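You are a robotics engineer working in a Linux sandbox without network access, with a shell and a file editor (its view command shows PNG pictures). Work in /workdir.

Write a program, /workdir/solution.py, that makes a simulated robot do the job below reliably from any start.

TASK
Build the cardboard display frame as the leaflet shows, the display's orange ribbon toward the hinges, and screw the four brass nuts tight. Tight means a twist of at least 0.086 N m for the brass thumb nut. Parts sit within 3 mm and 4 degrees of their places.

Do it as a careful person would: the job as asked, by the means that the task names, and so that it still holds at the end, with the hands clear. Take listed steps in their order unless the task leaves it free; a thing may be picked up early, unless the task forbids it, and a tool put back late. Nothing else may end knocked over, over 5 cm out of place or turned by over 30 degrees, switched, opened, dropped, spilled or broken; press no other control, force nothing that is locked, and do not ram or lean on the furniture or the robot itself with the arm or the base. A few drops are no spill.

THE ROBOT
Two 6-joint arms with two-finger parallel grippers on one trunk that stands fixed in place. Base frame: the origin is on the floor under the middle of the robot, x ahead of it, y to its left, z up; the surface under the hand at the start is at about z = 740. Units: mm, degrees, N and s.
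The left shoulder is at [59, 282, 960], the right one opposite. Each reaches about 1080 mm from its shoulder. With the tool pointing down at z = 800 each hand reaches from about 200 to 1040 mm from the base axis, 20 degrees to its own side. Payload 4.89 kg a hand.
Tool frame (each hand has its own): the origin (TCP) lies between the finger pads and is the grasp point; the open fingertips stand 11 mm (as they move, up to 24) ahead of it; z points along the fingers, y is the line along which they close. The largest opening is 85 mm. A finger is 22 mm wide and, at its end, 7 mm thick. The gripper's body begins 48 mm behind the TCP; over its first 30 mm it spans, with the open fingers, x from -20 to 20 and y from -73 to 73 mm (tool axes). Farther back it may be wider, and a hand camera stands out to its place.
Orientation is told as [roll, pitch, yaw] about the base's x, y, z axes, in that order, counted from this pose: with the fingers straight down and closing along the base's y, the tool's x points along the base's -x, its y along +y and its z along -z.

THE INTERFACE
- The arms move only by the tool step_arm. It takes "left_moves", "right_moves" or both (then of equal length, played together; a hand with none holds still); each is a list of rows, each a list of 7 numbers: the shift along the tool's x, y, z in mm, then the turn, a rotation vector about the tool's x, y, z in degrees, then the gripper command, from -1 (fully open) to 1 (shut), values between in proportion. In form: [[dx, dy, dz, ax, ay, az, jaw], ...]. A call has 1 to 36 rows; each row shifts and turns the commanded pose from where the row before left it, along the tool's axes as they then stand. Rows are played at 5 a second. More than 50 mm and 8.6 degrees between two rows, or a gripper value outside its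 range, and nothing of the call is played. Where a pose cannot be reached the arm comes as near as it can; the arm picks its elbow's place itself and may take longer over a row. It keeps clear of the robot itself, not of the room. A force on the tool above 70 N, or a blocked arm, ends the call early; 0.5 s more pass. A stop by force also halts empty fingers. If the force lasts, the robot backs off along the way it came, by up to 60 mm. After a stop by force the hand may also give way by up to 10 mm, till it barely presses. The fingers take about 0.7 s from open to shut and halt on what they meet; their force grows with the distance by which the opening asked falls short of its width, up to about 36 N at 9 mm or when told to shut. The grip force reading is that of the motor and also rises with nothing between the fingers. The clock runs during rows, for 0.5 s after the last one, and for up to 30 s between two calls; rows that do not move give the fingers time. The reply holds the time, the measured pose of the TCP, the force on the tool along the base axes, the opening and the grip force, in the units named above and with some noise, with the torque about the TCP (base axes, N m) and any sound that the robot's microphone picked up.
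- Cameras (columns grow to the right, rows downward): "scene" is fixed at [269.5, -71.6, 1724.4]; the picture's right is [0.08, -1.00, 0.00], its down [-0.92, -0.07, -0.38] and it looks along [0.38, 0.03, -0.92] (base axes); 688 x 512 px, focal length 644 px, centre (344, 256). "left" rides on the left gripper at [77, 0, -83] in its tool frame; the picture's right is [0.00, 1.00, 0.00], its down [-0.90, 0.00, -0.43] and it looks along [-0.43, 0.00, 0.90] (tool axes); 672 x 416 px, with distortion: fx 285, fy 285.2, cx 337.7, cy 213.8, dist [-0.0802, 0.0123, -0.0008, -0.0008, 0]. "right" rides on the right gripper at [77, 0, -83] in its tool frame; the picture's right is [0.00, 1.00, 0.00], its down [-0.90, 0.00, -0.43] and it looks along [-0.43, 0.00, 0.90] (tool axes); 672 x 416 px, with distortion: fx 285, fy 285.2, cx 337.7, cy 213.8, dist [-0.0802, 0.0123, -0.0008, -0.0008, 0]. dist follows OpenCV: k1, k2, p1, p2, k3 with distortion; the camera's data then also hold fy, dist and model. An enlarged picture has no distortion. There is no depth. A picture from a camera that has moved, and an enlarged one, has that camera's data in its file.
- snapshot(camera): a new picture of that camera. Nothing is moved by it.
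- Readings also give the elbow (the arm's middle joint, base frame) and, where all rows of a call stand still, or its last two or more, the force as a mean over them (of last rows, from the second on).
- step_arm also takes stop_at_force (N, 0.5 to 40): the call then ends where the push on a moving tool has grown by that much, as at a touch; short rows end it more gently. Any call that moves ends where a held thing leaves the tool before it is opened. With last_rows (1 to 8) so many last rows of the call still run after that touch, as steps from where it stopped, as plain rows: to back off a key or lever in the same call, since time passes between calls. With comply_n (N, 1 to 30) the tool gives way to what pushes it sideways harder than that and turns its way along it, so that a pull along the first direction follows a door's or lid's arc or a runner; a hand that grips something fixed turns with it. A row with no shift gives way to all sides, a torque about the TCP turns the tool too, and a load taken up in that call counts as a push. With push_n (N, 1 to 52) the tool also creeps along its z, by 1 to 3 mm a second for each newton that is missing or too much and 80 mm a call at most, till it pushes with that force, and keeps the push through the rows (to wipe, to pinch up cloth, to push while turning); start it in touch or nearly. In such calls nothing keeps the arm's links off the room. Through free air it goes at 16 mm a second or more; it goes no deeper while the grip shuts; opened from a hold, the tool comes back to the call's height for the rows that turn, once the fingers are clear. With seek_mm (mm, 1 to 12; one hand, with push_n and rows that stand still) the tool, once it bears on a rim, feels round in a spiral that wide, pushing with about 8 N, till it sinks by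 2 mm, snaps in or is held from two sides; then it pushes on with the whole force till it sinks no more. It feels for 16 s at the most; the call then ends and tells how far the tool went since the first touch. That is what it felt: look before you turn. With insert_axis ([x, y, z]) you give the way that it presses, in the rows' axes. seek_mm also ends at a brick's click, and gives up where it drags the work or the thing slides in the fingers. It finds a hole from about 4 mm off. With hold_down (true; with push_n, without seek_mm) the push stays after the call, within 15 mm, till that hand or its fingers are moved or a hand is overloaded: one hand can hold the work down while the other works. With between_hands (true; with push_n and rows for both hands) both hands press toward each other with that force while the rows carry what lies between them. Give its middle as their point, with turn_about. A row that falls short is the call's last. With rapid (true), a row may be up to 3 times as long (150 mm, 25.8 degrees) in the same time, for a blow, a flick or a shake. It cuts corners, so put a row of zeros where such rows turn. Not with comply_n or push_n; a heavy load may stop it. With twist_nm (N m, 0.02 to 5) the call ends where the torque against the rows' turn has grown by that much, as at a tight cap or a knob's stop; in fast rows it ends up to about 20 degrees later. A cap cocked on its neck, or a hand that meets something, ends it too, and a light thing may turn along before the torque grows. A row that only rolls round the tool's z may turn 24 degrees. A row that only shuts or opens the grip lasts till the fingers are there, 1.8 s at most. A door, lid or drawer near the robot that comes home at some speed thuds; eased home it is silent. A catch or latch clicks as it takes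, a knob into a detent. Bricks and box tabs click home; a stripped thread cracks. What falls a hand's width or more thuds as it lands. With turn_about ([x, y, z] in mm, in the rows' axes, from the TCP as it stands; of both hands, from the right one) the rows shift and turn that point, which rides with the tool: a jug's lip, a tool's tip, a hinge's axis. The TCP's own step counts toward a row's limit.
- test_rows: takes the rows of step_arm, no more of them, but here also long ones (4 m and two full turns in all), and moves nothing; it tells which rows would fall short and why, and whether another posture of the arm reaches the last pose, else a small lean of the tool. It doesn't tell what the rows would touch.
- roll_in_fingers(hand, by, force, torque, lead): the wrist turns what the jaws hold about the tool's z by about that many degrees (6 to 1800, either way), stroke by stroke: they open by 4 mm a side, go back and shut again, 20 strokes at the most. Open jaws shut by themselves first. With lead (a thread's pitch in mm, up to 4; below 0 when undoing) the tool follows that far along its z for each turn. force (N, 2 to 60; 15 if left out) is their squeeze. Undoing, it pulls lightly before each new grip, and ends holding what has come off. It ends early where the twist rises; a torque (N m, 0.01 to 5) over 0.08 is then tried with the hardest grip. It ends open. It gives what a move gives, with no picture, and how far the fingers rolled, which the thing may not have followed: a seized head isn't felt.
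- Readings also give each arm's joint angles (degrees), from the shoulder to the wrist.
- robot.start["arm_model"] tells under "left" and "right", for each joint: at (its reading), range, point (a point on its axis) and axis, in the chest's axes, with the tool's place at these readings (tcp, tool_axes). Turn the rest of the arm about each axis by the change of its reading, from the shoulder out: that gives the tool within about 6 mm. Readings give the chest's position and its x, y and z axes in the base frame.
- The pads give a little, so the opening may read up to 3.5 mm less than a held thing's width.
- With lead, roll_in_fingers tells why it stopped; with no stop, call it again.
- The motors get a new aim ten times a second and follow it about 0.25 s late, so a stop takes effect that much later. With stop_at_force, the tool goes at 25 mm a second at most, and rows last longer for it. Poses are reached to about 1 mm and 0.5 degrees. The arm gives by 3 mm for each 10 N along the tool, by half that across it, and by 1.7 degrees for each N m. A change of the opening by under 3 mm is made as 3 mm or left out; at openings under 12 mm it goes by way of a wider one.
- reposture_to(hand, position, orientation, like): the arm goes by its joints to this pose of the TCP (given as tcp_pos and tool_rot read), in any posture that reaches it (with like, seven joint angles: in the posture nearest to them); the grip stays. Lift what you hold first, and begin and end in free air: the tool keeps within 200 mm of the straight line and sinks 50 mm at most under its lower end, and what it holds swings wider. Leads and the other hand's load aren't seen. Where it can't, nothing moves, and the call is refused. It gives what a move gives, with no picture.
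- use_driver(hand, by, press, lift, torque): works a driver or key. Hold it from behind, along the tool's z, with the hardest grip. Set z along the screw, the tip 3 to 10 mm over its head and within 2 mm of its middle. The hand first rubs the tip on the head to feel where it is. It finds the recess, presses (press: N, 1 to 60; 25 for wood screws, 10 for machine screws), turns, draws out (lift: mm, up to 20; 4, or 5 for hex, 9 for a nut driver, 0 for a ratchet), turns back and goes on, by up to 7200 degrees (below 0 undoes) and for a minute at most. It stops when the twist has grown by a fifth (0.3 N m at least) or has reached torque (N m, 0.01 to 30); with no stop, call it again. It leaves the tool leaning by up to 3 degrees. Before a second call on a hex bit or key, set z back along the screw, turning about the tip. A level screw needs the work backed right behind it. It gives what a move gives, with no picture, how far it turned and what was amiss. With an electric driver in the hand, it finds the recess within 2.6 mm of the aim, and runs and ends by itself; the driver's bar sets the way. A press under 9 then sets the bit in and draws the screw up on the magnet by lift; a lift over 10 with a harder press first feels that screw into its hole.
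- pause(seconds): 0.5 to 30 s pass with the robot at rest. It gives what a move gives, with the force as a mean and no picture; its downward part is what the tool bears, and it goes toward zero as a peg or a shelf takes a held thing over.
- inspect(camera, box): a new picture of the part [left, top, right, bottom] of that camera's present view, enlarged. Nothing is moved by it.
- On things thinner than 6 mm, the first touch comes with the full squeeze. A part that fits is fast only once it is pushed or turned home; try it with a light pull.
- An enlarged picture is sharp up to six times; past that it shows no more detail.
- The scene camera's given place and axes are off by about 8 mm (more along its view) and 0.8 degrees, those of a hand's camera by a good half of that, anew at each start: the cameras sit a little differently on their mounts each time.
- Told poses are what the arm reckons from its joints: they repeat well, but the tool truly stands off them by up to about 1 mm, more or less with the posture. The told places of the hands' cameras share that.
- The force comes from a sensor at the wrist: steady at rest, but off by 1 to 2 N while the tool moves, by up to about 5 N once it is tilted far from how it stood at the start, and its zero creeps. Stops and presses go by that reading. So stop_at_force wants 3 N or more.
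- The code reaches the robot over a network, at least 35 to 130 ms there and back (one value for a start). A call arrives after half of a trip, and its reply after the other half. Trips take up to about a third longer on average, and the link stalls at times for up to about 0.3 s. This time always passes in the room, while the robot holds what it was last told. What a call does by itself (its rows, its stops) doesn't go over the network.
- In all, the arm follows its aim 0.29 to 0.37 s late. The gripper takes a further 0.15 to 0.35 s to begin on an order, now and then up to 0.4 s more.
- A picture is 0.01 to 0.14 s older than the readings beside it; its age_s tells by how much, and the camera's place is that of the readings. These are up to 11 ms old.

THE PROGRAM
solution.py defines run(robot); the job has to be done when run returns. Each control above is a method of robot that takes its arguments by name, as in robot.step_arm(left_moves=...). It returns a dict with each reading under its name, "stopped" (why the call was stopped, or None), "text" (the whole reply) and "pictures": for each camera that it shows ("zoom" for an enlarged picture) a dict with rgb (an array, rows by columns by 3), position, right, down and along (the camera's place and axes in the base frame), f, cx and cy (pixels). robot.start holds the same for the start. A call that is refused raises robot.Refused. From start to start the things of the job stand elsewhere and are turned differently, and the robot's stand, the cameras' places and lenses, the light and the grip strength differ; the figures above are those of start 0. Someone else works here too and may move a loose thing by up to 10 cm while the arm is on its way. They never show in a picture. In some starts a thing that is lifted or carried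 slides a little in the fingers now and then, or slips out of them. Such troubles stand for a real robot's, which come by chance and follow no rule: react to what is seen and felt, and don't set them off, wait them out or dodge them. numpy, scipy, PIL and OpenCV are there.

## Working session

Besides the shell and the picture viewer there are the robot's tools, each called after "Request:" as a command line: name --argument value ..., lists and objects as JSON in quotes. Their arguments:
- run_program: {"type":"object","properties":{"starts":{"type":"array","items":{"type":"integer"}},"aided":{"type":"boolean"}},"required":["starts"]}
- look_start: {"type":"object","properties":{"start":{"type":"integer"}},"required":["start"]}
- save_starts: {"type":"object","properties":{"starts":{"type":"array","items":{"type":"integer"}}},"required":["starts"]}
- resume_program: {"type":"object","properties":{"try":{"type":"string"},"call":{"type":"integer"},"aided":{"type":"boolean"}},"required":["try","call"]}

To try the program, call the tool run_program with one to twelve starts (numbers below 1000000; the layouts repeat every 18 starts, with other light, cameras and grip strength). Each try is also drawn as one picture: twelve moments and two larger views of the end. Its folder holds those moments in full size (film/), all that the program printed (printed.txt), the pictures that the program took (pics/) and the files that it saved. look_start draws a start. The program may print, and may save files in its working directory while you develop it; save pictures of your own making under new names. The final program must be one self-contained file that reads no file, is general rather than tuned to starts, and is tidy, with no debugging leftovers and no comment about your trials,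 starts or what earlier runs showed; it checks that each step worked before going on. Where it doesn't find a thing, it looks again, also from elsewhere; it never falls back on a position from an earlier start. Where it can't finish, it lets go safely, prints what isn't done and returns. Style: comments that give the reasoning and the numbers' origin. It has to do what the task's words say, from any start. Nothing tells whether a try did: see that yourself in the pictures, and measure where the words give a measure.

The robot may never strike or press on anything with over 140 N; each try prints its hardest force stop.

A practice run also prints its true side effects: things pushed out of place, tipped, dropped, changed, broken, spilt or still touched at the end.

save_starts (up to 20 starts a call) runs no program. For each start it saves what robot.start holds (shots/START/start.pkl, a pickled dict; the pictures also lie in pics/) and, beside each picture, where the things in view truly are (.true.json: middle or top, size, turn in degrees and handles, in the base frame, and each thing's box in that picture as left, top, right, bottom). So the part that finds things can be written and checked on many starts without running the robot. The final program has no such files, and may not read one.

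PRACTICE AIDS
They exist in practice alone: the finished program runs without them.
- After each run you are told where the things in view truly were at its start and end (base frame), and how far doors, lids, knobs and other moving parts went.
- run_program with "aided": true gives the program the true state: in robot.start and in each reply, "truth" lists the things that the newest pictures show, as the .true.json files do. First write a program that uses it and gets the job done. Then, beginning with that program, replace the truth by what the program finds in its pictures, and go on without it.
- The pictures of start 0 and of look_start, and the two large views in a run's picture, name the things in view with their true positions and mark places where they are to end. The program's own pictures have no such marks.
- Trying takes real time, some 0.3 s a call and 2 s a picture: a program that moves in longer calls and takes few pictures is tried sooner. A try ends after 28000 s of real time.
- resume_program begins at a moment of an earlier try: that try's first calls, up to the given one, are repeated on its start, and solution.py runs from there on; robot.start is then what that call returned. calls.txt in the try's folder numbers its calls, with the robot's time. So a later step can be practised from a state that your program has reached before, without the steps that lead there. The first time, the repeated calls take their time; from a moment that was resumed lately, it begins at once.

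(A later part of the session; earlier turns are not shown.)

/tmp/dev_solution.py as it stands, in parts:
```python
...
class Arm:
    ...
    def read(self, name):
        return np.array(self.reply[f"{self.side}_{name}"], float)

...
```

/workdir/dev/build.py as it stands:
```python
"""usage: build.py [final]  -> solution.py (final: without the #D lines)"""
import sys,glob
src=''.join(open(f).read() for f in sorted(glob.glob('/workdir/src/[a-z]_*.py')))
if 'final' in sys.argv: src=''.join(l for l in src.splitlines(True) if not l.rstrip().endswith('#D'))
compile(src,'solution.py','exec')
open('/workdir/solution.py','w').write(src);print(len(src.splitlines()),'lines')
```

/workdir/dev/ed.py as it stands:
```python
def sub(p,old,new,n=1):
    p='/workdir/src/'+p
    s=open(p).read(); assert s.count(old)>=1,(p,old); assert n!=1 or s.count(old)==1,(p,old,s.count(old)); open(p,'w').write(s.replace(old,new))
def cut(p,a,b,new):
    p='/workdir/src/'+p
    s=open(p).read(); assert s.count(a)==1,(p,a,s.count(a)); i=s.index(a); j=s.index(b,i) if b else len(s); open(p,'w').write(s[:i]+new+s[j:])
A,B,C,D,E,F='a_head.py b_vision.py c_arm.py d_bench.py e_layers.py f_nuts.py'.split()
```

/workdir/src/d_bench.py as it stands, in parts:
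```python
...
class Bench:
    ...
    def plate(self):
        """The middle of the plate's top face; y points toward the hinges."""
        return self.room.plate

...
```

View /workdir/start0/pics/000_scene.png

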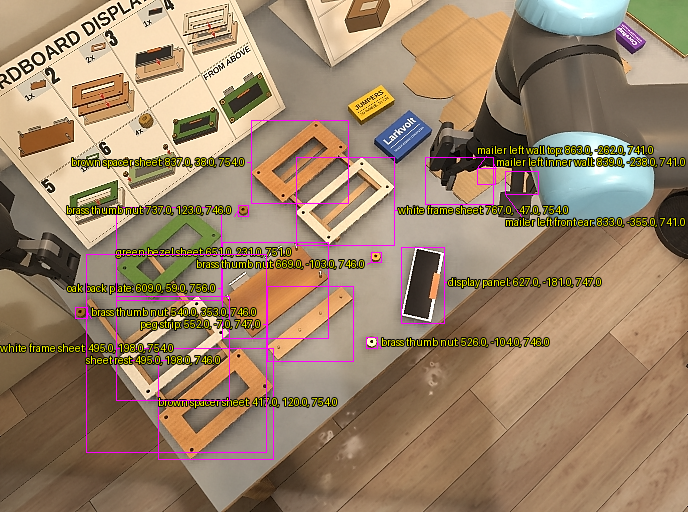

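Request:
run_program --starts '[199,208,210,215,207,211,214,203]'

```text
start 199: the program crashed; ended at 359 s after 325 calls; force stops 0; side effects: none; picture: runs/032_start199/film.png
truly, at the start (base frame, mm): oak back plate middle [665.0, 36.0, 756.0], turned -28.0 degrees; brown spacer sheet middle [453.0, 85.0, 754.0], turned -44.0 degrees; brown spacer sheet middle [781.0, -123.0, 754.0], turned -39.0 degrees; white frame sheet middle [713.0, -210.0, 754.0], turned -40.0 degrees; white frame sheet middle [530.0, 163.0, 754.0], turned -44.0 degrees; green bezel sheet middle [608.0, 240.0, 754.0], turned -45.0 degrees; display panel middle [855.0, 46.0, 747.0], turned 139.0 degrees; brass thumb nut middle [735.0, 103.0, 746.0], turned 146.0 degrees; brass thumb nut middle [578.0, -82.0, 746.0], turned 42.0 degrees; brass thumb nut middle [521.0, -76.0, 746.0], turned -151.0 degrees; brass thumb nut middle [726.0, 165.0, 746.0], turned -103.0 degrees; sheet rest middle [747.0, -166.0, 746.0], turned -38.0 degrees; sheet rest middle [530.0, 163.0, 746.0], turned -45.0 degrees; frame leaflet middle [885.0, 243.0, 873.0], turned -42.0 degrees; mailer left inner wall middle [874.0, -273.0, 741.0], turned to 0.0 degrees (shut 90.0, open 0.0); mailer left front ear middle [869.0, -390.0, 741.0], turned to -0.0 degrees (shut 90.0, open 0.0)
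truly, at the end (base frame, mm): oak back plate middle [665.0, 36.0, 756.0], turned -28.0 degrees; brown spacer sheet middle [662.0, 30.0, 752.0], turned -28.0 degrees; brown spacer sheet middle [662.0, 29.0, 749.0], turned -28.0 degrees; white frame sheet middle [662.0, 30.0, 759.0], turned -28.0 degrees; white frame sheet middle [662.0, 30.0, 756.0], turned -28.0 degrees; green bezel sheet middle [661.0, 29.0, 763.0], turned -28.0 degrees; display panel middle [662.0, 29.0, 754.0], turned -28.0 degrees; brass thumb nut middle [735.0, 103.0, 746.0], turned 146.0 degrees; brass thumb nut middle [578.0, -82.0, 746.0], turned 42.0 degrees; brass thumb nut middle [521.0, -76.0, 746.0], turned -151.0 degrees; brass thumb nut middle [726.0, 165.0, 746.0], turned -103.0 degrees; sheet rest middle [530.0, 163.0, 746.0], turned -45.0 degrees
truly, parts that move: mailer left inner wall turns from 90 (shut) to 0 (open) degrees: 0 at the start, 0 to 0 on the way, 0 at the end; mailer left front ear turns from 90 (shut) to 0 (open) degrees: -0 at the start, -0 to -0 on the way, -0 at the end; mailer left wall top turns from 90 (shut) to 0 (open) degrees: 0 at the start, 0 to 0 on the way, 0 at the end; mailer left outer wall turns from 90 (shut) to 0 (open) degrees: -0 at the start, -0 to -0 on the way, -0 at the end
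Traceback (most recent call last):
  File "solution.py", line 1768, in run
    fastener.fasten_all()
    ~~~~~~~~~~~~~~~~~~~^^
  File "solution.py", line 1441, in fasten_all
    if len(self.begun) < len(HOLES) and bench.attempt(self.next_nut) is False:
                                        ~~~~~~~~~~~~~^^^^^^^^^^^^^^^
  File "solution.py", line 944, in attempt
    return step(*arguments)
  File "solution.py", line 1478, in next_nut
    self.find_spots()
    ~~~~~~~~~~~~~~~^^
  File "solution.py", line 1463, in find_spots
    and np.linalg.norm(spot - plate[:3, 3]) < 450.0 and self.missed(spot) < 6]
                              ^^^^^
NameError: name 'plate' is not defined

start 208: the program crashed; ended at 391 s after 334 calls; force stops 0; side effects: none; picture: runs/032_start208/film.png
truly, at the start (base frame, mm): oak back plate middle [730.0, 30.0, 756.0], turned -45.0 degrees; brown spacer sheet middle [539.0, 88.0, 754.0], turned -44.0 degrees; brown spacer sheet middle [890.0, -83.0, 754.0], turned -52.0 degrees; white frame sheet middle [804.0, -152.0, 754.0], turned -53.0 degrees; white frame sheet middle [617.0, 166.0, 754.0], turned -44.0 degrees; green bezel sheet middle [746.0, 186.0, 754.0], turned 145.0 degrees; display panel middle [806.0, 106.0, 747.0], turned -42.0 degrees; brass thumb nut middle [910.0, 45.0, 746.0], turned -15.0 degrees; brass thumb nut middle [564.0, -30.0, 746.0], turned -43.0 degrees; brass thumb nut middle [617.0, -108.0, 746.0], turned 40.0 degrees; brass thumb nut middle [601.0, -64.0, 746.0], turned 83.0 degrees; sheet rest middle [617.0, 166.0, 746.0], turned -45.0 degrees; frame leaflet middle [1008.0, 216.0, 873.0], turned -43.0 degrees; peg strip middle [658.0, -42.0, 747.0], turned -45.0 degrees
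truly, at the end (base frame, mm): oak back plate middle [731.0, 31.0, 756.0], turned -45.0 degrees; brown spacer sheet middle [726.0, 25.0, 749.0], turned -45.0 degrees; brown spacer sheet middle [726.0, 25.0, 752.0], turned -45.0 degrees; white frame sheet middle [726.0, 25.0, 759.0], turned -45.0 degrees; white frame sheet middle [725.0, 25.0, 756.0], turned -45.0 degrees; green bezel sheet middle [725.0, 25.0, 763.0], turned 135.0 degrees; display panel middle [725.0, 25.0, 754.0], turned -45.0 degrees; brass thumb nut middle [910.0, 45.0, 746.0], turned -15.0 degrees; brass thumb nut middle [564.0, -30.0, 746.0], turned -43.0 degrees; brass thumb nut middle [617.0, -108.0, 746.0], turned 40.0 degrees; brass thumb nut middle [601.0, -64.0, 746.0], turned 83.0 degrees; sheet rest middle [617.0, 166.0, 746.0], turned -45.0 degrees
truly, parts that move: mailer left inner wall turns from 90 (shut) to 0 (open) degrees: 0 at the start, 0 to 0 on the way, 0 at the end; mailer left wall top turns from 90 (shut) to 0 (open) degrees: 0 at the start, 0 to 0 on the way, 0 at the end
Traceback (most recent call last):
  File "solution.py", line 1768, in run
    fastener.fasten_all()
    ~~~~~~~~~~~~~~~~~~~^^
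  File "solution.py", line 1441, in fasten_all
    if len(self.begun) < len(HOLES) and bench.attempt(self.next_nut) is False:
                                        ~~~~~~~~~~~~~^^^^^^^^^^^^^^^
  File "solution.py", line 944, in attempt
    return step(*arguments)
  File "solution.py", line 1478, in next_nut
    self.find_spots()
    ~~~~~~~~~~~~~~~^^
  File "solution.py", line 1463, in find_spots
    and np.linalg.norm(spot - plate[:3, 3]) < 450.0 and self.missed(spot) < 6]
                              ^^^^^
NameError: name 'plate' is not defined

start 210: the program crashed; ended at 357 s after 324 calls; force stops 0; side effects: none; picture: runs/032_start210/film.png
truly, at the start (base frame, mm): oak back plate middle [656.0, 16.0, 756.0], turned -43.0 degrees; brown spacer sheet middle [474.0, 84.0, 754.0], turned -43.0 degrees; brown spacer sheet middle [873.0, 0.0, 754.0], turned -41.0 degrees; white frame sheet middle [803.0, -85.0, 754.0], turned -42.0 degrees; white frame sheet middle [551.0, 162.0, 754.0], turned -44.0 degrees; green bezel sheet middle [668.0, 215.0, 753.0], turned -36.0 degrees; display panel middle [735.0, 140.0, 747.0], turned -41.0 degrees; brass thumb nut middle [683.0, -210.0, 746.0], turned -168.0 degrees; brass thumb nut middle [764.0, -193.0, 746.0], turned 86.0 degrees; brass thumb nut middle [522.0, -117.0, 746.0], turned -45.0 degrees; brass thumb nut middle [661.0, -138.0, 746.0], turned 111.0 degrees; mailer left front ear middle [869.0, -390.0, 741.0], turned to -0.0 degrees (shut 90.0, open 0.0); mailer left inner wall middle [874.0, -273.0, 741.0], turned to 0.0 degrees (shut 90.0, open 0.0); sheet rest middle [551.0, 162.0, 746.0], turned -45.0 degrees; frame leaflet middle [909.0, 242.0, 873.0], turned -46.0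 degrees; mailer left wall top middle [898.0, -297.0, 741.0], turned to 0.0 degrees (shut 90.0, open 0.0)
truly, at the end (base frame, mm): oak back plate middle [656.0, 16.0, 756.0], turned -43.0 degrees; brown spacer sheet middle [651.0, 10.0, 749.0], turned -43.0 degrees; brown spacer sheet middle [650.0, 10.0, 752.0], turned -43.0 degrees; white frame sheet middle [651.0, 10.0, 759.0], turned -43.0 degrees; white frame sheet middle [651.0, 10.0, 756.0], turned -43.0 degrees; green bezel sheet middle [652.0, 10.0, 763.0], turned -43.0 degrees; display panel middle [651.0, 10.0, 754.0], turned -43.0 degrees; brass thumb nut middle [683.0, -210.0, 746.0], turned -168.0 degrees; brass thumb nut middle [764.0, -193.0, 746.0], turned 86.0 degrees; brass thumb nut middle [522.0, -117.0, 746.0], turned -45.0 degrees; brass thumb nut middle [661.0, -138.0, 746.0], turned 111.0 degrees; sheet rest middle [554.0, 164.0, 746.0], turned -45.0 degrees
truly, parts that move: mailer left front ear turns from 90 (shut) to 0 (open) degrees: -0 at the start, -0 to -0 on the way, -0 at the end; mailer left inner wall turns from 90 (shut) to 0 (open) degrees: 0 at the start, 0 to 0 on the way, 0 at the end; mailer left wall top turns from 90 (shut) to 0 (open) degrees: 0 at the start, 0 to 0 on the way, 0 at the end; mailer left outer wall turns from 90 (shut) to 0 (open) degrees: -0 at the start, -0 to -0 on the way, -0 at the end
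Traceback (most recent call last):
  File "solution.py", line 1768, in run
    fastener.fasten_all()
    ~~~~~~~~~~~~~~~~~~~^^
  File "solution.py", line 1441, in fasten_all
    if len(self.begun) < len(HOLES) and bench.attempt(self.next_nut) is False:
                                        ~~~~~~~~~~~~~^^^^^^^^^^^^^^^
  File "solution.py", line 944, in attempt
    return step(*arguments)
  File "solution.py", line 1478, in next_nut
    self.find_spots()
    ~~~~~~~~~~~~~~~^^
  File "solution.py", line 1463, in find_spots
    and np.linalg.norm(spot - plate[:3, 3]) < 450.0 and self.missed(spot) < 6]
                              ^^^^^
NameError: name 'plate' is not defined

start 215: the program crashed; ended at 362 s after 321 calls; force stops 0; side effects: none; picture: runs/032_start215/film.png
truly, at the start (base frame, mm): oak back plate middle [686.0, 42.0, 756.0], turned -44.0 degrees; brown spacer sheet middle [488.0, 120.0, 754.0], turned -44.0 degrees; brown spacer sheet middle [874.0, -31.0, 754.0], turned -44.0 degrees; white frame sheet middle [799.0, -111.0, 754.0], turned -45.0 degrees; white frame sheet middle [566.0, 198.0, 754.0], turned -44.0 degrees; green bezel sheet middle [643.0, 276.0, 754.0], turned -45.0 degrees; display panel middle [751.0, 128.0, 747.0], turned -38.0 degrees; brass thumb nut middle [823.0, 143.0, 746.0], turned -87.0 degrees; brass thumb nut middle [543.0, 10.0, 746.0], turned 136.0 degrees; brass thumb nut middle [576.0, -109.0, 746.0], turned 145.0 degrees; brass thumb nut middle [692.0, -113.0, 746.0], turned -139.0 degrees; frame leaflet middle [934.0, 254.0, 873.0], turned -48.0 degrees; sheet rest middle [566.0, 198.0, 746.0], turned -45.0 degrees; peg strip middle [622.0, -7.0, 747.0], turned -45.0 degrees
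truly, at the end (base frame, mm): oak back plate middle [686.0, 42.0, 756.0], turned -45.0 degrees; brown spacer sheet middle [680.0, 37.0, 752.0], turned -45.0 degrees; brown spacer sheet middle [681.0, 37.0, 749.0], turned -45.0 degrees; white frame sheet middle [681.0, 37.0, 759.0], turned -45.0 degrees; white frame sheet middle [681.0, 37.0, 756.0], turned -45.0 degrees; green bezel sheet middle [681.0, 37.0, 763.0], turned -45.0 degrees; display panel middle [681.0, 37.0, 754.0], turned -45.0 degrees; brass thumb nut middle [823.0, 143.0, 746.0], turned -87.0 degrees; brass thumb nut middle [543.0, 10.0, 746.0], turned 136.0 degrees; brass thumb nut middle [576.0, -109.0, 746.0], turned 145.0 degrees; brass thumb nut middle [692.0, -113.0, 746.0], turned -139.0 degrees; sheet rest middle [566.0, 198.0, 746.0], turned -45.0 degrees
truly, parts that move: mailer left inner wall turns from 90 (shut) to 0 (open) degrees: 0 at the start, 0 to 0 on the way, 0 at the end; mailer left wall top turns from 90 (shut) to 0 (open) degrees: 0 at the start, 0 to 0 on the way, 0 at the end
Traceback (most recent call last):
  File "solution.py", line 1768, in run
    fastener.fasten_all()
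    ~~~~~~~~~~~~~~~~~~~^^
  File "solution.py", line 1441, in fasten_all
    if len(self.begun) < len(HOLES) and bench.attempt(self.next_nut) is False:
                                        ~~~~~~~~~~~~~^^^^^^^^^^^^^^^
  File "solution.py", line 944, in attempt
    return step(*arguments)
  File "solution.py", line 1478, in next_nut
    self.find_spots()
    ~~~~~~~~~~~~~~~^^
  File "solution.py", line 1463, in find_spots
    and np.linalg.norm(spot - plate[:3, 3]) < 450.0 and self.missed(spot) < 6]
                              ^^^^^
NameError: name 'plate' is not defined

start 207: the program ran to its end; ended at 1239 s after 1043 calls; force stops 0; side effects: none; picture: runs/032_start207/film.png
truly, at the start (base frame, mm): oak back plate middle [693.0, 137.0, 756.0], turned -36.0 degrees; brown spacer sheet middle [457.0, 163.0, 754.0], turned -44.0 degrees; brown spacer sheet middle [854.0, 38.0, 754.0], turned -44.0 degrees; white frame sheet middle [780.0, -43.0, 754.0], turned -45.0 degrees; white frame sheet middle [535.0, 241.0, 754.0], turned -44.0 degrees; green bezel sheet middle [692.0, 305.0, 753.0], turned -42.0 degrees; display panel middle [773.0, 224.0, 747.0], turned -39.0 degrees; brass thumb nut middle [663.0, -36.0, 746.0], turned 137.0 degrees; brass thumb nut middle [695.0, -81.0, 746.0], turned 115.0 degrees; brass thumb nut middle [613.0, -28.0, 746.0], turned -48.0 degrees; brass thumb nut middle [545.0, 30.0, 746.0], turned 164.0 degrees; sheet rest middle [535.0, 241.0, 746.0], turned -45.0 degrees; peg strip middle [622.0, 64.0, 747.0], turned -45.0 degrees; sheet rest middle [817.0, -3.0, 746.0], turned -43.0 degrees; mailer left inner wall middle [909.0, -167.0, 741.0], turned to 0.0 degrees (shut 90.0, open 0.0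); frame leaflet middle [963.0, 307.0, 873.0], turned -54.0 degrees
truly, at the end (base frame, mm): oak back plate middle [687.0, 133.0, 756.0], turned -37.0 degrees; brown spacer sheet middle [683.0, 127.0, 752.0], turned -37.0 degrees; brown spacer sheet middle [683.0, 127.0, 749.0], turned -37.0 degrees; white frame sheet middle [683.0, 127.0, 758.0], turned -37.0 degrees; white frame sheet middle [535.0, 241.0, 754.0], turned -44.0 degrees; green bezel sheet middle [657.0, 283.0, 754.0], turned -71.0 degrees; display panel middle [683.0, 127.0, 754.0], turned -37.0 degrees; brass thumb nut middle [663.0, -36.0, 746.0], turned 137.0 degrees; brass thumb nut middle [695.0, -81.0, 746.0], turned 115.0 degrees; brass thumb nut middle [613.0, -28.0, 746.0], turned -48.0 degrees; brass thumb nut middle [545.0, 30.0, 746.0], turned 164.0 degrees; sheet rest middle [535.0, 241.0, 746.0], turned -45.0 degrees
truly, parts that move: mailer left inner wall turns from 90 (shut) to 0 (open) degrees: 0 at the start, 0 to 0 on the way, 0 at the end; mailer left wall top turns from 90 (shut) to 0 (open) degrees: 0 at the start, 0 to 0 on the way, 0 at the end
The white frame lies amiss on the stack.
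The white frame lies amiss on the stack.
The white frame lies amiss on the stack.
The white frame lies amiss on the stack.
The white frame lies amiss on the stack.
The white frame lies amiss on the stack.
The white frame lies amiss on the stack.
The white frame lies amiss on the stack.
The white frame lies amiss on the stack.
The white frame lies amiss on the stack.
The white frame lies amiss on the stack.
The white frame lies amiss on the stack.
The white frame lies amiss on the stack.
The white frame lies amiss on the stack.
The white frame lies amiss on the stack.
The white frame lies amiss on the stack.
Not done: lay the white frame, lay the white frame, lay the green bezel, screw 4 of the nuts tight.

start 211: the program crashed; ended at 367 s after 330 calls; force stops 0; side effects: none; picture: runs/032_start211/film.png
truly, at the start (base frame, mm): oak back plate middle [640.0, 12.0, 756.0], turned -38.0 degrees; brown spacer sheet middle [415.0, 56.0, 754.0], turned -47.0 degrees; brown spacer sheet middle [805.0, -87.0, 754.0], turned -40.0 degrees; white frame sheet middle [735.0, -172.0, 754.0], turned -41.0 degrees; white frame sheet middle [497.0, 129.0, 754.0], turned -47.0 degrees; green bezel sheet middle [579.0, 202.0, 754.0], turned -48.0 degrees; display panel middle [709.0, 105.0, 747.0], turned -51.0 degrees; brass thumb nut middle [616.0, -264.0, 746.0], turned -35.0 degrees; brass thumb nut middle [861.0, 5.0, 746.0], turned 4.0 degrees; brass thumb nut middle [425.0, -69.0, 746.0], turned 144.0 degrees; brass thumb nut middle [491.0, -140.0, 746.0], turned 29.0 degrees; frame leaflet middle [909.0, 171.0, 873.0], turned -41.0 degrees; mailer left inner wall middle [839.0, -308.0, 741.0], turned to 0.0 degrees (shut 90.0, open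 0.0); sheet rest middle [497.0, 129.0, 746.0], turned -48.0 degrees; mailer left front ear middle [833.0, -425.0, 741.0], turned to -0.0 degrees (shut 90.0, open 0.0); mailer left wall top middle [863.0, -332.0, 741.0], turned to 0.0 degrees (shut 90.0, open 0.0)
truly, at the end (base frame, mm): oak back plate middle [640.0, 12.0, 756.0], turned -38.0 degrees; brown spacer sheet middle [636.0, 6.0, 749.0], turned -37.0 degrees; brown spacer sheet middle [636.0, 6.0, 752.0], turned -37.0 degrees; white frame sheet middle [636.0, 6.0, 759.0], turned -37.0 degrees; white frame sheet middle [636.0, 6.0, 756.0], turned -37.0 degrees; green bezel sheet middle [635.0, 6.0, 763.0], turned -37.0 degrees; display panel middle [636.0, 6.0, 754.0], turned -37.0 degrees; brass thumb nut middle [616.0, -264.0, 746.0], turned -35.0 degrees; brass thumb nut middle [861.0, 5.0, 746.0], turned 4.0 degrees; brass thumb nut middle [425.0, -69.0, 746.0], turned 144.0 degrees; brass thumb nut middle [491.0, -140.0, 746.0], turned 29.0 degrees; door middle [440.0, 864.0, 999.0], turned to 0.0 degrees (shut 0.0, open 100.0); sheet rest middle [497.0, 129.0, 746.0], turned -48.0 degrees
truly, parts that move: mailer left inner wall turns from 90 (shut) to 0 (open) degrees: 0 at the start, 0 to 0 on the way, 0 at the end; mailer left front ear turns from 90 (shut) to 0 (open) degrees: -0 at the start, -0 to -0 on the way, -0 at the end; mailer left wall top turns from 90 (shut) to 0 (open) degrees: 0 at the start, 0 to 0 on the way, 0 at the end; mailer left outer wall turns from 90 (shut) to 0 (open) degrees: -0 at the start, -0 to -0 on the way, -0 at the end; door turns from 0 (shut) to 100 (open) degrees: 0 at the start, 0 to 0 on the way, 0 at the end
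Traceback (most recent call last):
  File "solution.py", line 1768, in run
    fastener.fasten_all()
    ~~~~~~~~~~~~~~~~~~~^^
  File "solution.py", line 1441, in fasten_all
    if len(self.begun) < len(HOLES) and bench.attempt(self.next_nut) is False:
                                        ~~~~~~~~~~~~~^^^^^^^^^^^^^^^
  File "solution.py", line 944, in attempt
    return step(*arguments)
  File "solution.py", line 1478, in next_nut
    self.find_spots()
    ~~~~~~~~~~~~~~~^^
  File "solution.py", line 1463, in find_spots
    and np.linalg.norm(spot - plate[:3, 3]) < 450.0 and self.missed(spot) < 6]
                              ^^^^^
NameError: name 'plate' is not defined

start 214: the program crashed; ended at 347 s after 316 calls; force stops 0; side effects: none; picture: runs/032_start214/film.png
truly, at the start (base frame, mm): oak back plate middle [629.0, 11.0, 756.0], turned -46.0 degrees; brown spacer sheet middle [429.0, 59.0, 754.0], turned -45.0 degrees; brown spacer sheet middle [755.0, -136.0, 754.0], turned -51.0 degrees; white frame sheet middle [670.0, -206.0, 754.0], turned -52.0 degrees; white frame sheet middle [509.0, 135.0, 754.0], turned -45.0 degrees; green bezel sheet middle [588.0, 211.0, 754.0], turned -46.0 degrees; display panel middle [764.0, 66.0, 747.0], turned -38.0 degrees; brass thumb nut middle [413.0, -28.0, 746.0], turned -114.0 degrees; brass thumb nut middle [489.0, -89.0, 746.0], turned -112.0 degrees; brass thumb nut middle [835.0, -58.0, 746.0], turned 152.0 degrees; brass thumb nut middle [519.0, 1.0, 746.0], turned -152.0 degrees; sheet rest middle [712.0, -171.0, 746.0], turned -50.0 degrees; sheet rest middle [509.0, 135.0, 746.0], turned -46.0 degrees; frame leaflet middle [804.0, 238.0, 873.0], turned -45.0 degrees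; mailer left inner wall middle [839.0, -308.0, 741.0], turned to 0.0 degrees (shut 90.0, open 0.0); mailer left front ear middle [833.0, -425.0, 741.0], turned to -0.0 degrees (shut 90.0, open 0.0)
truly, at the end (base frame, mm): oak back plate middle [630.0, 11.0, 756.0], turned -46.0 degrees; brown spacer sheet middle [624.0, 6.0, 749.0], turned -46.0 degrees; brown spacer sheet middle [624.0, 6.0, 752.0], turned -46.0 degrees; white frame sheet middle [624.0, 5.0, 756.0], turned -46.0 degrees; white frame sheet middle [624.0, 6.0, 759.0], turned -46.0 degrees; green bezel sheet middle [624.0, 6.0, 763.0], turned -46.0 degrees; display panel middle [624.0, 6.0, 754.0], turned -46.0 degrees; brass thumb nut middle [413.0, -28.0, 746.0], turned -114.0 degrees; brass thumb nut middle [489.0, -89.0, 746.0], turned -112.0 degrees; brass thumb nut middle [835.0, -58.0, 746.0], turned 152.0 degrees; brass thumb nut middle [519.0, 1.0, 746.0], turned -152.0 degrees; door middle [440.0, 864.0, 999.0], turned to 0.0 degrees (shut 0.0, open 100.0); sheet rest middle [509.0, 135.0, 746.0], turned -46.0 degrees
truly, parts that move: mailer left inner wall turns from 90 (shut) to 0 (open) degrees: 0 at the start, 0 to 0 on the way, 0 at the end; mailer left front ear turns from 90 (shut) to 0 (open) degrees: -0 at the start, -0 to -0 on the way, -0 at the end; mailer left wall top turns from 90 (shut) to 0 (open) degrees: 0 at the start, 0 to 0 on the way, 0 at the end; mailer left outer wall turns from 90 (shut) to 0 (open) degrees: -0 at the start, -0 to -0 on the way, -0 at the end; door turns from 0 (shut) to 100 (open) degrees: 0 at the start, 0 to 0 on the way, 0 at the end
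Traceback (most recent call last):
  File "solution.py", line 1768, in run
    fastener.fasten_all()
    ~~~~~~~~~~~~~~~~~~~^^
  File "solution.py", line 1441, in fasten_all
    if len(self.begun) < len(HOLES) and bench.attempt(self.next_nut) is False:
                                        ~~~~~~~~~~~~~^^^^^^^^^^^^^^^
  File "solution.py", line 944, in attempt
    return step(*arguments)
  File "solution.py", line 1478, in next_nut
    self.find_spots()
    ~~~~~~~~~~~~~~~^^
  File "solution.py", line 1463, in find_spots
    and np.linalg.norm(spot - plate[:3, 3]) < 450.0 and self.missed(spot) < 6]
                              ^^^^^
NameError: name 'plate' is not defined

start 203: the program crashed; ended at 329 s after 305 calls; force stops 0; side effects: none; picture: runs/032_start203/film.png
truly, at the start (base frame, mm): oak back plate middle [661.0, 52.0, 756.0], turned -45.0 degrees; brown spacer sheet middle [453.0, 85.0, 754.0], turned -44.0 degrees; brown spacer sheet middle [831.0, -60.0, 754.0], turned -46.0 degrees; white frame sheet middle [753.0, -138.0, 754.0], turned -47.0 degrees; white frame sheet middle [530.0, 163.0, 754.0], turned -44.0 degrees; green bezel sheet middle [608.0, 240.0, 754.0], turned -45.0 degrees; display panel middle [753.0, 109.0, 747.0], turned -36.0 degrees; brass thumb nut middle [369.0, 75.0, 746.0], turned -40.0 degrees; brass thumb nut middle [663.0, -208.0, 746.0], turned -57.0 degrees; brass thumb nut middle [633.0, -114.0, 748.0], turned -98.0 degrees; brass thumb nut middle [914.0, -43.0, 746.0], turned -109.0 degrees; frame leaflet middle [889.0, 249.0, 873.0], turned -43.0 degrees; peg strip middle [587.0, -42.0, 747.0], turned -45.0 degrees; sheet rest middle [530.0, 163.0, 746.0], turned -45.0 degrees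; sheet rest middle [792.0, -99.0, 746.0], turned -45.0 degrees; mailer left inner wall middle [874.0, -273.0, 741.0], turned to 0.0 degrees (shut 90.0, open 0.0)
truly, at the end (base frame, mm): oak back plate middle [661.0, 52.0, 756.0], turned -45.0 degrees; brown spacer sheet middle [655.0, 47.0, 752.0], turned -45.0 degrees; brown spacer sheet middle [655.0, 47.0, 749.0], turned -45.0 degrees; white frame sheet middle [655.0, 47.0, 756.0], turned -45.0 degrees; white frame sheet middle [655.0, 47.0, 759.0], turned -45.0 degrees; green bezel sheet middle [655.0, 47.0, 763.0], turned -45.0 degrees; display panel middle [655.0, 47.0, 754.0], turned -45.0 degrees; brass thumb nut middle [369.0, 75.0, 746.0], turned -40.0 degrees; brass thumb nut middle [663.0, -208.0, 746.0], turned -57.0 degrees; brass thumb nut middle [633.0, -114.0, 748.0], turned -98.0 degrees; brass thumb nut middle [914.0, -43.0, 746.0], turned -109.0 degrees; sheet rest middle [530.0, 163.0, 746.0], turned -45.0 degrees
truly, parts that move: mailer left inner wall turns from 90 (shut) to 0 (open) degrees: 0 at the start, 0 to 0 on the way, 0 at the end; mailer left wall top turns from 90 (shut) to 0 (open) degrees: 0 at the start, 0 to 0 on the way, 0 at the end; mailer left outer wall turns from 90 (shut) to 0 (open) degrees: -0 at the start, -0 to -0 on the way, -0 at the end
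Traceback (most recent call last):
  File "solution.py", line 1768, in run
    fastener.fasten_all()
    ~~~~~~~~~~~~~~~~~~~^^
  File "solution.py", line 1441, in fasten_all
    if len(self.begun) < len(HOLES) and bench.attempt(self.next_nut) is False:
                                        ~~~~~~~~~~~~~^^^^^^^^^^^^^^^
  File "solution.py", line 944, in attempt
    return step(*arguments)
  File "solution.py", line 1478, in next_nut
    self.find_spots()
    ~~~~~~~~~~~~~~~^^
  File "solution.py", line 1463, in find_spots
    and np.linalg.norm(spot - plate[:3, 3]) < 450.0 and self.missed(spot) < 6]
                              ^^^^^
NameError: name 'plate' is not defined
```

```bash
cd /workdir && cat > /tmp/e.py <<'E'
exec(open('/workdir/dev/ed.py').read())
sub(F,'np.linalg.norm(spot - plate[:3, 3]) < 450.0','np.linalg.norm(spot - seen[:3, 3]) < 450.0')
E
python /tmp/e.py; python dev/build.py; python dev/names.py | grep -v "unused local"; cat src/e_layers.py
```

```text
1775 lines
unused globals {'run'}
max line 138

# ---------------------------------------------------------------- laying the sheets and the display

# A way to take a part somewhere: the arm, its tool's pose in the part's frame, the part's goal.
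Carry = namedtuple("Carry", "arm grasp goal")


def overlap(part, frame, other, other_frame):
    """Whether two parts' outlines, seen from above, come within 3 mm of each other."""
    boxes = [(tuple(f[:2, 3]), tuple(2 * p.half + 3.0), yaw_of(f)) for p, f in ((part, frame), (other, other_frame))]
    return cv2.rotatedRectangleIntersection(*boxes)[0] != cv2.INTERSECT_NONE


def corner_errors(part, frame, goal):
    """How far the part's corners lie from their places, in the goal's axes."""
    offset = inverse(goal) @ frame
    offset = offset @ flat_pose((0, 0, 0), wrap(yaw_of(offset), part.period) - yaw_of(offset))
    return carry(offset, part.corners) - part.corners


class Stacker:
    def __init__(self, bench):
        self.bench, self.room = bench, bench.room
        # Where parts were taken from; others can be set aside there.
        self.vacated = []
        # The arms and grip directions with which the present layer has been tried.
        self.tries = []

    def lay_all(self):
        for part, top in LAYERS:
            # None stands for a check that failed: the part may lie on the stack then, so no other is brought.
            in_place, self.tries = False, []
            for _ in range(10):
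                if in_place is False:
                    self.bench.attempt(self.bring, part, top)
                in_place = self.bench.attempt(self.check, part, top)
                if in_place:
                    break
            else:
                return
            self.bench.level += 1

    def plan(self, part, source, goals, arms):
        """Ways to carry the part, best first. The fingers close across its width, 8 mm down its
        sides, 7 on the display's 7.3 mm flange; over the stack they stay above the layer below.
        To gain reach or to miss something, the hand may lean, or take it 22 mm off its middle,
        toward the camera so that this end stays in view. What has failed counts as worse."""
        plate, depth = self.bench.plate, 7.0 if part is DISPLAY else 8.0
        if part is not DISPLAY and level_gap(source, plate) < 80.0:
            depth = np.clip(source[2, 3] - plate[2, 3] - self.bench.stack_top - 0.5, 3.0, depth)
        leans = (0, -8, 8, -16, 16, -24, 24) if depth > 5.0 else (0,)
        goals = [goal @ flat_pose((0, 0, 0), yaw) for goal in goals for yaw in np.arange(0.0, 360.0, part.period)]
        options = []
        for arm, flip, lean, shift in itertools.product(arms, (0, 180), leans, (0, 22)):
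            axes = tool_axes(flip, lean)
            tip = -shift * heading(flip) - (depth - 11.0 * abs(np.sin(np.radians(lean)))) * UP
            grasp = pose(tip - finger_reach(2 * part.half[1]) * axes[:, 2], axes)
            for goal in goals:
                ends = (source @ grasp, goal @ grasp)
                if all(self.room.allows(arm, raised(end, height)) for end in ends for height in (0.0, 50.0)):
                    cost = sum(arm.strain(end) + abs(arm.posture(end)[1]) / 50 for end in ends)
                    cost += 15.0 * sum(other is arm and ends[0][:3, 0] @ facing > 0.0 for other, facing in self.tries)
                    options.append((cost + abs(lean) + shift / 3 + gap(source, goal)[1] / 10, Carry(arm, grasp, goal)))
        return [way for _, way in sorted(options, key=lambda option: option[0])]

    def bring(self, part, top):
        bench = self.bench
        if bench.stale or not bench.loose[part]:
            bench.survey(part)
        others = [(other, frame) for other in (BEZEL, FRAME, SPACER) if other is not part for frame in bench.loose[other]]
        if not bench.loose[part]:
            print(f"The {part.name} is not to be seen; it may lie under another part.")
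            unmoved = [item for item in others if all(level_gap(item[1], place) > 35.0 for place in self.vacated)]
            return self.set_aside(*unmoved[0]) if unmoved else None
        sources = sorted(bench.loose[part], key=lambda source: sum(overlap(part, source, *item) for item in others))
        for other, frame in others:
            # Sheets rest higher than the display, so where they overlap it they lie on top.
            if part is DISPLAY and overlap(part, sources[0], other, frame):
                self.set_aside(other, frame)
        for source in sources:
            for way in self.plan(part, source, [raised(bench.plate, top)], bench.arms)[:1]:
                arm = bench.use(way.arm)
                bench.measure_stack(arm)
                held, goal = self.pick(arm, part, source, [raised(bench.plate, top)])
                return self.place(arm, part, held, goal)
        raise Trouble(f"the {part.name} lies out of reach")

    def set_aside(self, part, source):
        bench = self.bench
        lying = [(other, frame) for other, frames in bench.loose.items() for frame in frames]
        places = [place for place in self.vacated if not any(overlap(SPACER, place, *item) for item in lying)]
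        ways = self.plan(part, source, places, bench.arms)
        if not ways:
            raise Trouble(f"there is no place within reach to set the {part.name} aside")
        arm = bench.use(ways[0].arm)
        held, goal = self.pick(arm, part, source, places)
        arm.travel(raised(goal, 25.0) @ inverse(held), hang=8.0)
        arm.lower(raised(goal, -2.0) @ inverse(self.held_pose(arm, part, held)), 4.0)
        self.release(arm, part)
        bench.loose[part].append(goal)
        self.tries = []

    def pick(self, arm, part, guess, goals):
        """Takes up the part. Gives its pose in the tool's frame, and the goal that suits this grip."""
        bench, width = self.bench, 2 * part.half[1]
        arm.opening = min(FULL_OPEN, width + 14.0)
        ways = self.plan(part, guess, goals, [arm])
        yaw = yaw_of(guess @ ways[0].grasp) + 180.0 if ways else arm.bearing(guess[:3, 3])
        # From another side the lamp's glare lies elsewhere.
        for swing in (0.0, 110.0):
            arm.travel(self.room.viewpoint(arm, guess[:3, 3], 130.0, yaw + swing))
            frame = next(part.sight(arm.look(carry(guess, part.corners), 45.0), guess, 45.0), None)
            if frame is not None:
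                break
        else:
            self.tries.append((arm, -heading(yaw)))
            raise Trouble(f"the {part.name} is no longer where it was seen")
        log("sighted", part.name, fmt(frame))  #D
        self.room.include(carry(frame, part.corners))
        tried, seen = [], frame
        for way in self.plan(part, frame, goals, [arm]):
            if any(abs(way.grasp[0, 3] - x) < 12.0 for x in tried):
                continue
            tried.append(way.grasp[0, 3])
            arm.travel(raised(seen @ way.grasp, 35.0))
            self.tries.append((arm, arm.aim[:3, 0]))
            seen = part.follow(arm.look(carry(seen, part.corners), 10.0), seen)
            if seen is None:
                raise Trouble(f"the {part.name} is no longer where it was seen")
            log("   over", arm.side, fmt(seen), "grasp", fmt(way.grasp))  #D
            arm.settle(raised(seen @ way.grasp, 25.0))
            if arm.lower(seen @ way.grasp, 4.0):
                if carry(inverse(seen), fingertips(arm.tool, arm.opening))[:, 2].min() > -2.2:
                    arm.rise(30.0)
                    continue
                # The tips stand on something low enough; as they close they reach out further.
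                arm.rise(finger_reach(width) - finger_reach(arm.opening))
            # 4 mm under the width gives 18 N: firm, and far from crushing the card.
            if abs(arm.grip(width - 4.0) - width) > 2.5:
                raise Trouble(f"the fingers closed to {arm.read('grip_width')} mm, not on the {part.name}")
            arm.way_back, held = arm.tool, inverse(arm.tool) @ seen
            arm.rise(35.0)
            bench.loose[part] = [other for other in bench.loose[part] if other is not guess]
            if part is not DISPLAY and tilt_of(seen) < 2.0 and level_gap(seen, bench.plate) > 120.0:
                self.vacated.append(seen)
            return self.held_pose(arm, part, held), way.goal
        raise Trouble(f"the fingers find no free place on the {part.name}")

    @staticmethod
    def held_pose(arm, part, held, sharp=False):
        """Where the part lies in the hand now; it may have slid."""
        view = arm.look(carry(arm.tool @ held, part.corners), 10.0)
        frame = part.follow(view, arm.tool_at(view) @ held, (8.0,) + part.reaches)
        if frame is None:
            raise Trouble(f"the {part.name} is not in the hand as it was")
        rough = frame  #D
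        frame = arm.sharpen(part, frame) if sharp else frame
        log("   held", fmt(inverse(arm.tool_at(view)) @ frame), "w", arm.read("grip_width"), arm.read("grip_force"), "sharp-rough", (inverse(rough) @ frame)[:3, 3].round(2), rotvec_of((inverse(rough) @ frame)[:3, :3]).round(2))  #D
        return inverse(arm.tool_at(view)) @ frame

    def check_studs(self, arm, part, held, goal):
        """With the load in hand, stops just short, where the camera sees two studs past its end.
        Gives the goal as they show it."""
        plate = self.bench.plate
        over = arm.cleared(goal @ inverse(held), hang=8.0)
        eye = carry(inverse(plate), (over @ arm.mount @ arm.correction)[:3, 3])
        side = np.sign(plate[:3, 0] @ over[:3, 0])
        end = np.array([side * part.half[0], 0.0, (over @ held)[2, 3] - plate[2, 3]])
        hidden = side * (eye[0] + (end[0] - eye[0]) * (eye[2] - STUD_TOP) / (eye[2] - end[2]))
        arm.travel(pose(-side * plate[:3, 0] * max(0.0, hidden + 7.0 - HOLES[0, 0])) @ over, hang=8.0)
        shift = self.bench.stud_shift(arm, HOLES[HOLES[:, 0] * side > 0])
        arm.move(over)
        return pose(shift) @ goal

    def place(self, arm, part, held, goal):
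        bench = self.bench
        goal = self.check_studs(arm, part, held, goal)
        tips_z = bench.plate[2, 3] + STUD_TOP
        for retries in range(4, -1, -1):
            held = self.held_pose(arm, part, held, sharp=True)
            seated = goal @ inverse(held)
            # The fingertips stand below a sheet, so it is let go a little high and slides the rest.
            spare = fingertips(seated, arm.read("grip_width"))[:, 2].min() - bench.plate[2, 3] - bench.stack_top
            target = raised(seated, -1.0 if part is DISPLAY else max(0.0, 0.7 - spare))
            hover = raised(seated, 9.0 if part is DISPLAY else tips_z + 2.5 + part.thickness - goal[2, 3])
            if arm.lower(hover, 5.0):
                raise Trouble(f"the {part.name} met something above its place")
            arm.settle(hover)
            log("   hover", corner_errors(part, arm.tool @ held, goal)[:, :2].round(2).tolist())  #D
            touched = arm.lower(arm.aim @ inverse(hover) @ target, 6.0)
            short = arm.tool[2, 3] - target[2, 3]
            entered = tips_z - (arm.tool @ held)[2, 3] + part.thickness
            log("   lowered: touched", touched, "short %.1f entered %.1f" % (short, entered), corner_errors(part, arm.tool @ held, goal)[:, :2].round(2).tolist())  #D
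            down = not touched or short < 3.0
            if part is DISPLAY:
                # No stud guides it, and each landing errs anew by the arm's 1 mm steps.
                done = down and np.abs(corner_errors(part, arm.tool @ held, goal)[:, :2]).max() < 0.85 - 0.1 * retries
            else:
                # A sheet that binds with the studs already in its holes frees itself when let go.
                done = down or entered > (5.0 if retries > 2 else 1.5)
            if done:
                return self.release(arm, part)
            arm.rise(hover[2, 3] + 2.0 - arm.aim[2, 3])
        raise Trouble(f"the {part.name} does not go down into its place")

    @staticmethod
    def release(arm, part):
        arm.way_back = None
        arm.grip(min(FULL_OPEN, 2 * part.half[1] + 12.0))
        arm.rise(25.0)

    def check(self, part, top):
        """Tells whether the part lies in its place. A sheet that hangs on the studs is pressed
        home; a part that lies on the stack in any other way is taken up and laid again."""
        bench = self.bench
        arm, pressed = bench.use(bench.active), False
        for _ in range(5):
            for end in (0, 1, -1):
                view = bench.view_stack(arm, end)
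                frame = next(part.sight(view, raised(bench.plate, top), 70.0), None)
                if frame is not None:
                    frame = arm.sharpen(part, frame)
                    break
            # The layer below may be of the same kind; it lies a whole sheet lower.
            if frame is None or ((part, round(top - 3.6, 1)) in LAYERS and frame[2, 3] < bench.plate[2, 3] + top - 1.8):
                log("check: absent", part.name)  #D
                return False
            down = corner_errors(part, frame, raised(bench.plate, top))[:, 2].max() < (2.5 if pressed else 1.8)
            if down and not bench.fit_plate(arm, view, bench.level + 1):
                raise Trouble("the stack does not show where and as it should")
            goal = raised(bench.plate, top)
            offset = np.abs(corner_errors(part, frame, goal)[:, :2]).max()
            log("check", part.name, corner_errors(part, frame, goal).round(2).tolist(), down)  #D
            # The frames' windows leave the display 1.2 mm all round.
            if down and offset < (0.9 if part is DISPLAY else 1.5):
                return True
            pressed = not (pressed or down or part is DISPLAY or offset > 3.0)
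            if pressed:
                self.press(arm, frame, goal)
            else:
                print(f"The {part.name} lies amiss on the stack.")
                self.place(arm, part, *self.pick(arm, part, frame, [goal]))
        raise Trouble(f"the {part.name} does not stay in its place")

    def press(self, arm, frame, goal):
        """Shut fingers press lightly on each end bar, between the studs; the higher end first."""
        arm.opening = 0.0
        for spot in sorted(carry(frame, [[-69.5, 0.0, 0.0], [69.5, 0.0, 0.0]]), key=lambda point: -point[2]):
            bearing = arm.bearing(spot)
            axes = tool_axes(bearing + wrap(yaw_of(goal) + 90.0 - bearing, 180.0))
            tool = pose([*spot[:2], goal[2, 3] + finger_reach(0.0)], axes)
            arm.travel(arm.cleared(tool))
            arm.lower(raised(tool, -2.0), 7.0)
            arm.rise(20.0)
```

```bash
cd /workdir && grep -v "joint\|outline\|follow share" runs/032_start207/log.txt | sed -n '28,105p' | cut -c1-200
```

```text
181/60    held [-0.67  0.06 15.19] yaw -179.85 tilt 178.93 w 48.1 16.9 sharp-rough [0. 0. 0.] [0. 0. 0.]
184/61    near studs [0.21 0.12 0.  ] share 0.98
187/64    held [-0.21  0.03 14.89] yaw -179.84 tilt 179.04 w 48.1 16.9 sharp-rough [-0.1  -0.05  0.17] [ 0.03  0.   -0.02]
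192/64    hover [[0.79, 0.16], [0.94, 0.16], [0.79, -0.23], [0.94, -0.23]]
192/64    stop left 194.1 stopped in row 4 (left hand): the force on the tool changed by as much as was asked; the commanded pose now li [0.3 0.3 0. ]
194/64    lowered: touched True short 3.6 entered 22.9 [[0.86, 0.3], [1.02, 0.3], [0.86, -0.09], [1.01, -0.09]]
196/67    held [ 0.02  0.04 14.66] yaw -179.90 tilt 178.52 w 48.1 16.8 sharp-rough [-0.1  -0.04  0.14] [-0.11  0.03 -0.03]
198/67    hover [[-0.51, 0.27], [-0.4, 0.27], [-0.52, -0.02], [-0.4, -0.02]]
200/67    lowered: touched False short 0.9 entered 25.6 [[0.13, 0.25], [0.24, 0.25], [0.12, -0.04], [0.24, -0.04]]
206/72 plate left [686.94 130.01 745.64] yaw -36.82 tilt 0.01 share 0.62
206/72 check display [[-0.01, 0.31, -0.02], [0.07, 0.31, -0.1], [-0.01, 0.1, -0.34], [0.07, 0.1, -0.43]] True
209/75 plate left [686.93 130.   745.63] yaw -36.83 tilt 0.01 share 0.62
212/76 sighted white frame [779.5  -43.23 753.75] yaw 135.48 tilt 0.52
215/77    over left [779.89 -43.29 754.53] yaw 135.49 tilt 0.15 grasp [-0.    0.    5.73] yaw -0.00 tilt 180.00
225/78    held [0.15 0.01 5.52] yaw 0.02 tilt 179.26 w 78.1 16.7 sharp-rough [0. 0. 0.] [0. 0. 0.]
229/79    near studs [0.51 0.26 0.  ] share 0.72
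231/82    held [ 0.18 -0.02  5.5 ] yaw 0.02 tilt 179.28 w 78.1 17.0 sharp-rough [ 0.02  0.08 -0.07] [0.01 0.04 0.  ]
237/82    hover [[0.75, 0.07], [1.0, 0.07], [0.74, -0.44], [1.0, -0.44]]
238/82    lowered: touched False short 0.4 entered 12.5 [[0.33, 0.13], [0.58, 0.13], [0.32, -0.38], [0.58, -0.38]]
244/85 check white frame [[0.08, 0.02, 2.81], [-0.27, -0.0, 4.79], [0.05, 0.76, 0.31], [-0.29, 0.74, 2.29]] False
248/85    stop left 251.9 stopped in row 14 (left hand): the force on the tool changed by as much as was asked; the commanded pose now l [0.4 0.3 1.1]
264/88 check white frame [[0.02, -0.48, 2.61], [-0.38, -0.51, 4.64], [-0.0, 0.38, 0.16], [-0.4, 0.35, 2.19]] False
264/88 PRINT The white frame lies amiss on the stack.
271/89 sighted white frame [687.03 129.9  759.24] yaw 143.42 tilt 1.68
274/90    over left [687.43 129.97 758.73] yaw 143.41 tilt 1.79 grasp [0.   0.   7.82] yaw 180.00 tilt 180.00
284/91    held [0.24 0.   8.24] yaw -179.80 tilt 179.92 w 78.1 17.1 sharp-rough [0. 0. 0.] [0. 0. 0.]
286/92    near studs [0.04 0.07 0.  ] share 0.80
288/95    held [0.3  0.05 8.15] yaw -179.84 tilt 179.83 w 78.1 17.0 sharp-rough [-0.02 -0.01  0.05] [ 0.09  0.05 -0.  ]
294/95    hover [[-0.42, 0.61], [-0.65, 0.61], [-0.42, 1.06], [-0.65, 1.06]]
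296/95    lowered: touched False short 0.5 entered 15.6 [[-0.01, 0.04], [-0.37, 0.04], [-0.01, 0.77], [-0.38, 0.77]]
306/98 check white frame [[0.11, -0.93, 2.61], [-0.19, -0.96, 4.55], [0.1, -0.27, 0.27], [-0.21, -0.3, 2.22]] False
310/98    stop left 313.3 stopped in row 14 (left hand): the force on the tool changed by as much as was asked; the commanded pose now l [0.1 0.2 1.5]
326/101 check white frame [[0.23, -1.03, 2.84], [-0.04, -1.06, 4.86], [0.21, -0.43, 0.27], [-0.07, -0.45, 2.28]] False
326/101 PRINT The white frame lies amiss on the stack.
328/102 sighted white frame [686.61 129.5  759.3 ] yaw 143.40 tilt 1.75
331/103    over left [686.85 129.58 758.66] yaw 143.44 tilt 1.72 grasp [-0.    0.    7.76] yaw -0.00 tilt 180.00
340/104    held [0.74 0.01 7.79] yaw 0.02 tilt 179.90 w 78.1 16.6 sharp-rough [0. 0. 0.] [0. 0. 0.]
343/105    near studs [-0.33 -0.56  0.  ] share 0.74
345/108    held [0.79 0.   7.8 ] yaw 0.01 tilt 179.85 w 78.1 17.1 sharp-rough [ 0.02  0.05 -0.09] [-0.09  0.04  0.02]
350/108    hover [[-1.26, 0.21], [-0.88, 0.21], [-1.26, -0.54], [-0.88, -0.54]]
350/108    stop left 351.6 stopped in row 4 (left hand): the force on the tool changed by as much as was asked; the commanded pose now li [-0.4  0.1  0.2]
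352/108    lowered: touched True short 14.0 entered 1.7 [[-1.28, 0.07], [-0.9, 0.07], [-1.28, -0.68], [-0.9, -0.68]]
354/111    held [ 0.77 -0.    7.82] yaw 0.01 tilt 179.83 w 78.1 16.9 sharp-rough [-0.    0.05 -0.06] [-0.07  0.03  0.  ]
356/111    hover [[0.54, -0.13], [0.24, -0.13], [0.54, 0.46], [0.24, 0.46]]
358/111    lowered: touched False short 1.1 entered 14.7 [[0.36, -0.54], [0.06, -0.54], [0.35, 0.05], [0.05, 0.05]]
364/114 check white frame [[-0.25, -0.96, 2.83], [-0.6, -0.99, 4.82], [-0.28, -0.23, 0.4], [-0.62, -0.25, 2.38]] False
368/114    stop left 371.3 stopped in row 14 (left hand): the force on the tool changed by as much as was asked; the commanded pose now l [0.4 0.4 1.7]
379/114 PRINT Noticed: the white frame does not stay in its place.
379/114 TROUBLE in check
388/117 check white frame [[-0.36, -0.81, 2.9], [-0.76, -0.84, 4.97], [-0.38, 0.04, 0.36], [-0.78, 0.01, 2.43]] False
391/117    stop left 394.8 stopped in row 14 (left hand): the force on the tool changed by as much as was asked; the commanded pose now l [ 0.2 -0.1  1.7]
407/120 check white frame [[-0.18, -1.18, 2.7], [-0.57, -1.21, 4.72], [-0.2, -0.33, 0.25], [-0.59, -0.36, 2.28]] False
407/120 PRINT The white frame lies amiss on the stack.
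414/121 sighted white frame [686.41 129.6  759.29] yaw 143.51 tilt 1.64
417/122    over left [686.65 129.76 759.01] yaw 143.49 tilt 1.67 grasp [0.   0.   7.77] yaw 180.00 tilt 180.00
427/123    held [0.83 0.04 7.8 ] yaw 179.96 tilt 178.99 w 78.1 16.9 sharp-rough [0. 0. 0.] [0. 0. 0.]
429/124    near studs [ 0.35 -0.09  0.  ] share 0.78
431/127    held [0.87 0.06 7.73] yaw 179.95 tilt 178.95 w 78.1 16.9 sharp-rough [-0.    0.03 -0.03] [0.05 0.04 0.01]
436/127    hover [[0.56, -0.31], [0.43, -0.31], [0.56, -0.05], [0.43, -0.05]]
438/127    lowered: touched False short 0.6 entered 14.5 [[0.62, -0.39], [0.49, -0.39], [0.62, -0.13], [0.49, -0.13]]
448/130 check white frame [[-0.33, -0.03, 2.48], [-0.42, -0.05, 4.53], [-0.34, 0.22, 0.16], [-0.44, 0.2, 2.21]] False
451/130    stop left 454.9 stopped in row 14 (left hand): the force on the tool changed by as much as was asked; the commanded pose now l [0.  0.3 1.7]
467/133 check white frame [[-0.39, -0.04, 2.7], [-0.59, -0.07, 4.76], [-0.41, 0.42, 0.31], [-0.61, 0.4, 2.36]] False
467/133 PRINT The white frame lies amiss on the stack.
470/134 sighted white frame [686.55 130.34 759.29] yaw 143.36 tilt 1.88
473/135    over left [686.89 130.46 759.09] yaw 143.38 tilt 1.76 grasp [-0.    0.    7.77] yaw -0.00 tilt 180.00
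482/136    held [-0.17  0.04  8.54] yaw -0.31 tilt 179.64 w 78.5 16.7 sharp-rough [0. 0. 0.] [0. 0. 0.]
485/137    near studs [-0.27 -0.75  0.  ] share 0.74
487/140    held [-0.15 -0.    8.59] yaw -0.31 tilt 179.62 w 78.5 16.8 sharp-rough [ 0.01  0.08 -0.11] [-0.03  0.01  0.  ]
492/140    hover [[0.34, 0.32], [0.7, 0.32], [0.34, -0.39], [0.7, -0.39]]
492/140    stop left 493.6 stopped in row 5 (left hand): the force on the tool changed by as much as was asked; the commanded pose now li [-0.4  0.6  0.1]
494/140    lowered: touched True short 12.4 entered 4.0 [[0.1, 0.54], [0.46, 0.54], [0.1, -0.16], [0.46, -0.16]]
496/143    held [0.04 0.02 8.21] yaw -0.22 tilt 176.03 w 78.5 16.8 sharp-rough [ 0.03  0.06 -0.06] [ 0.04 -0.01 -0.01]
498/143    hover [[0.36, 0.11], [0.26, 0.11], [0.36, 0.3], [0.26, 0.3]]
500/143    lowered: touched False short 0.8 entered 14.8 [[-0.27, 0.43], [-0.49, 0.43], [-0.27, 0.87], [-0.5, 0.87]]
506/146 check white frame [[0.28, -1.64, 2.72], [0.1, -1.66, 4.7], [0.26, -1.2, 0.21], [0.07, -1.23, 2.19]] False
510/146    stop left 513.4 stopped in row 14 (left hand): the force on the tool changed by as much as was asked; the commanded pose now l [0.  0.  1.8]
521/146 PRINT Noticed: the white frame does not stay in its place.
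```

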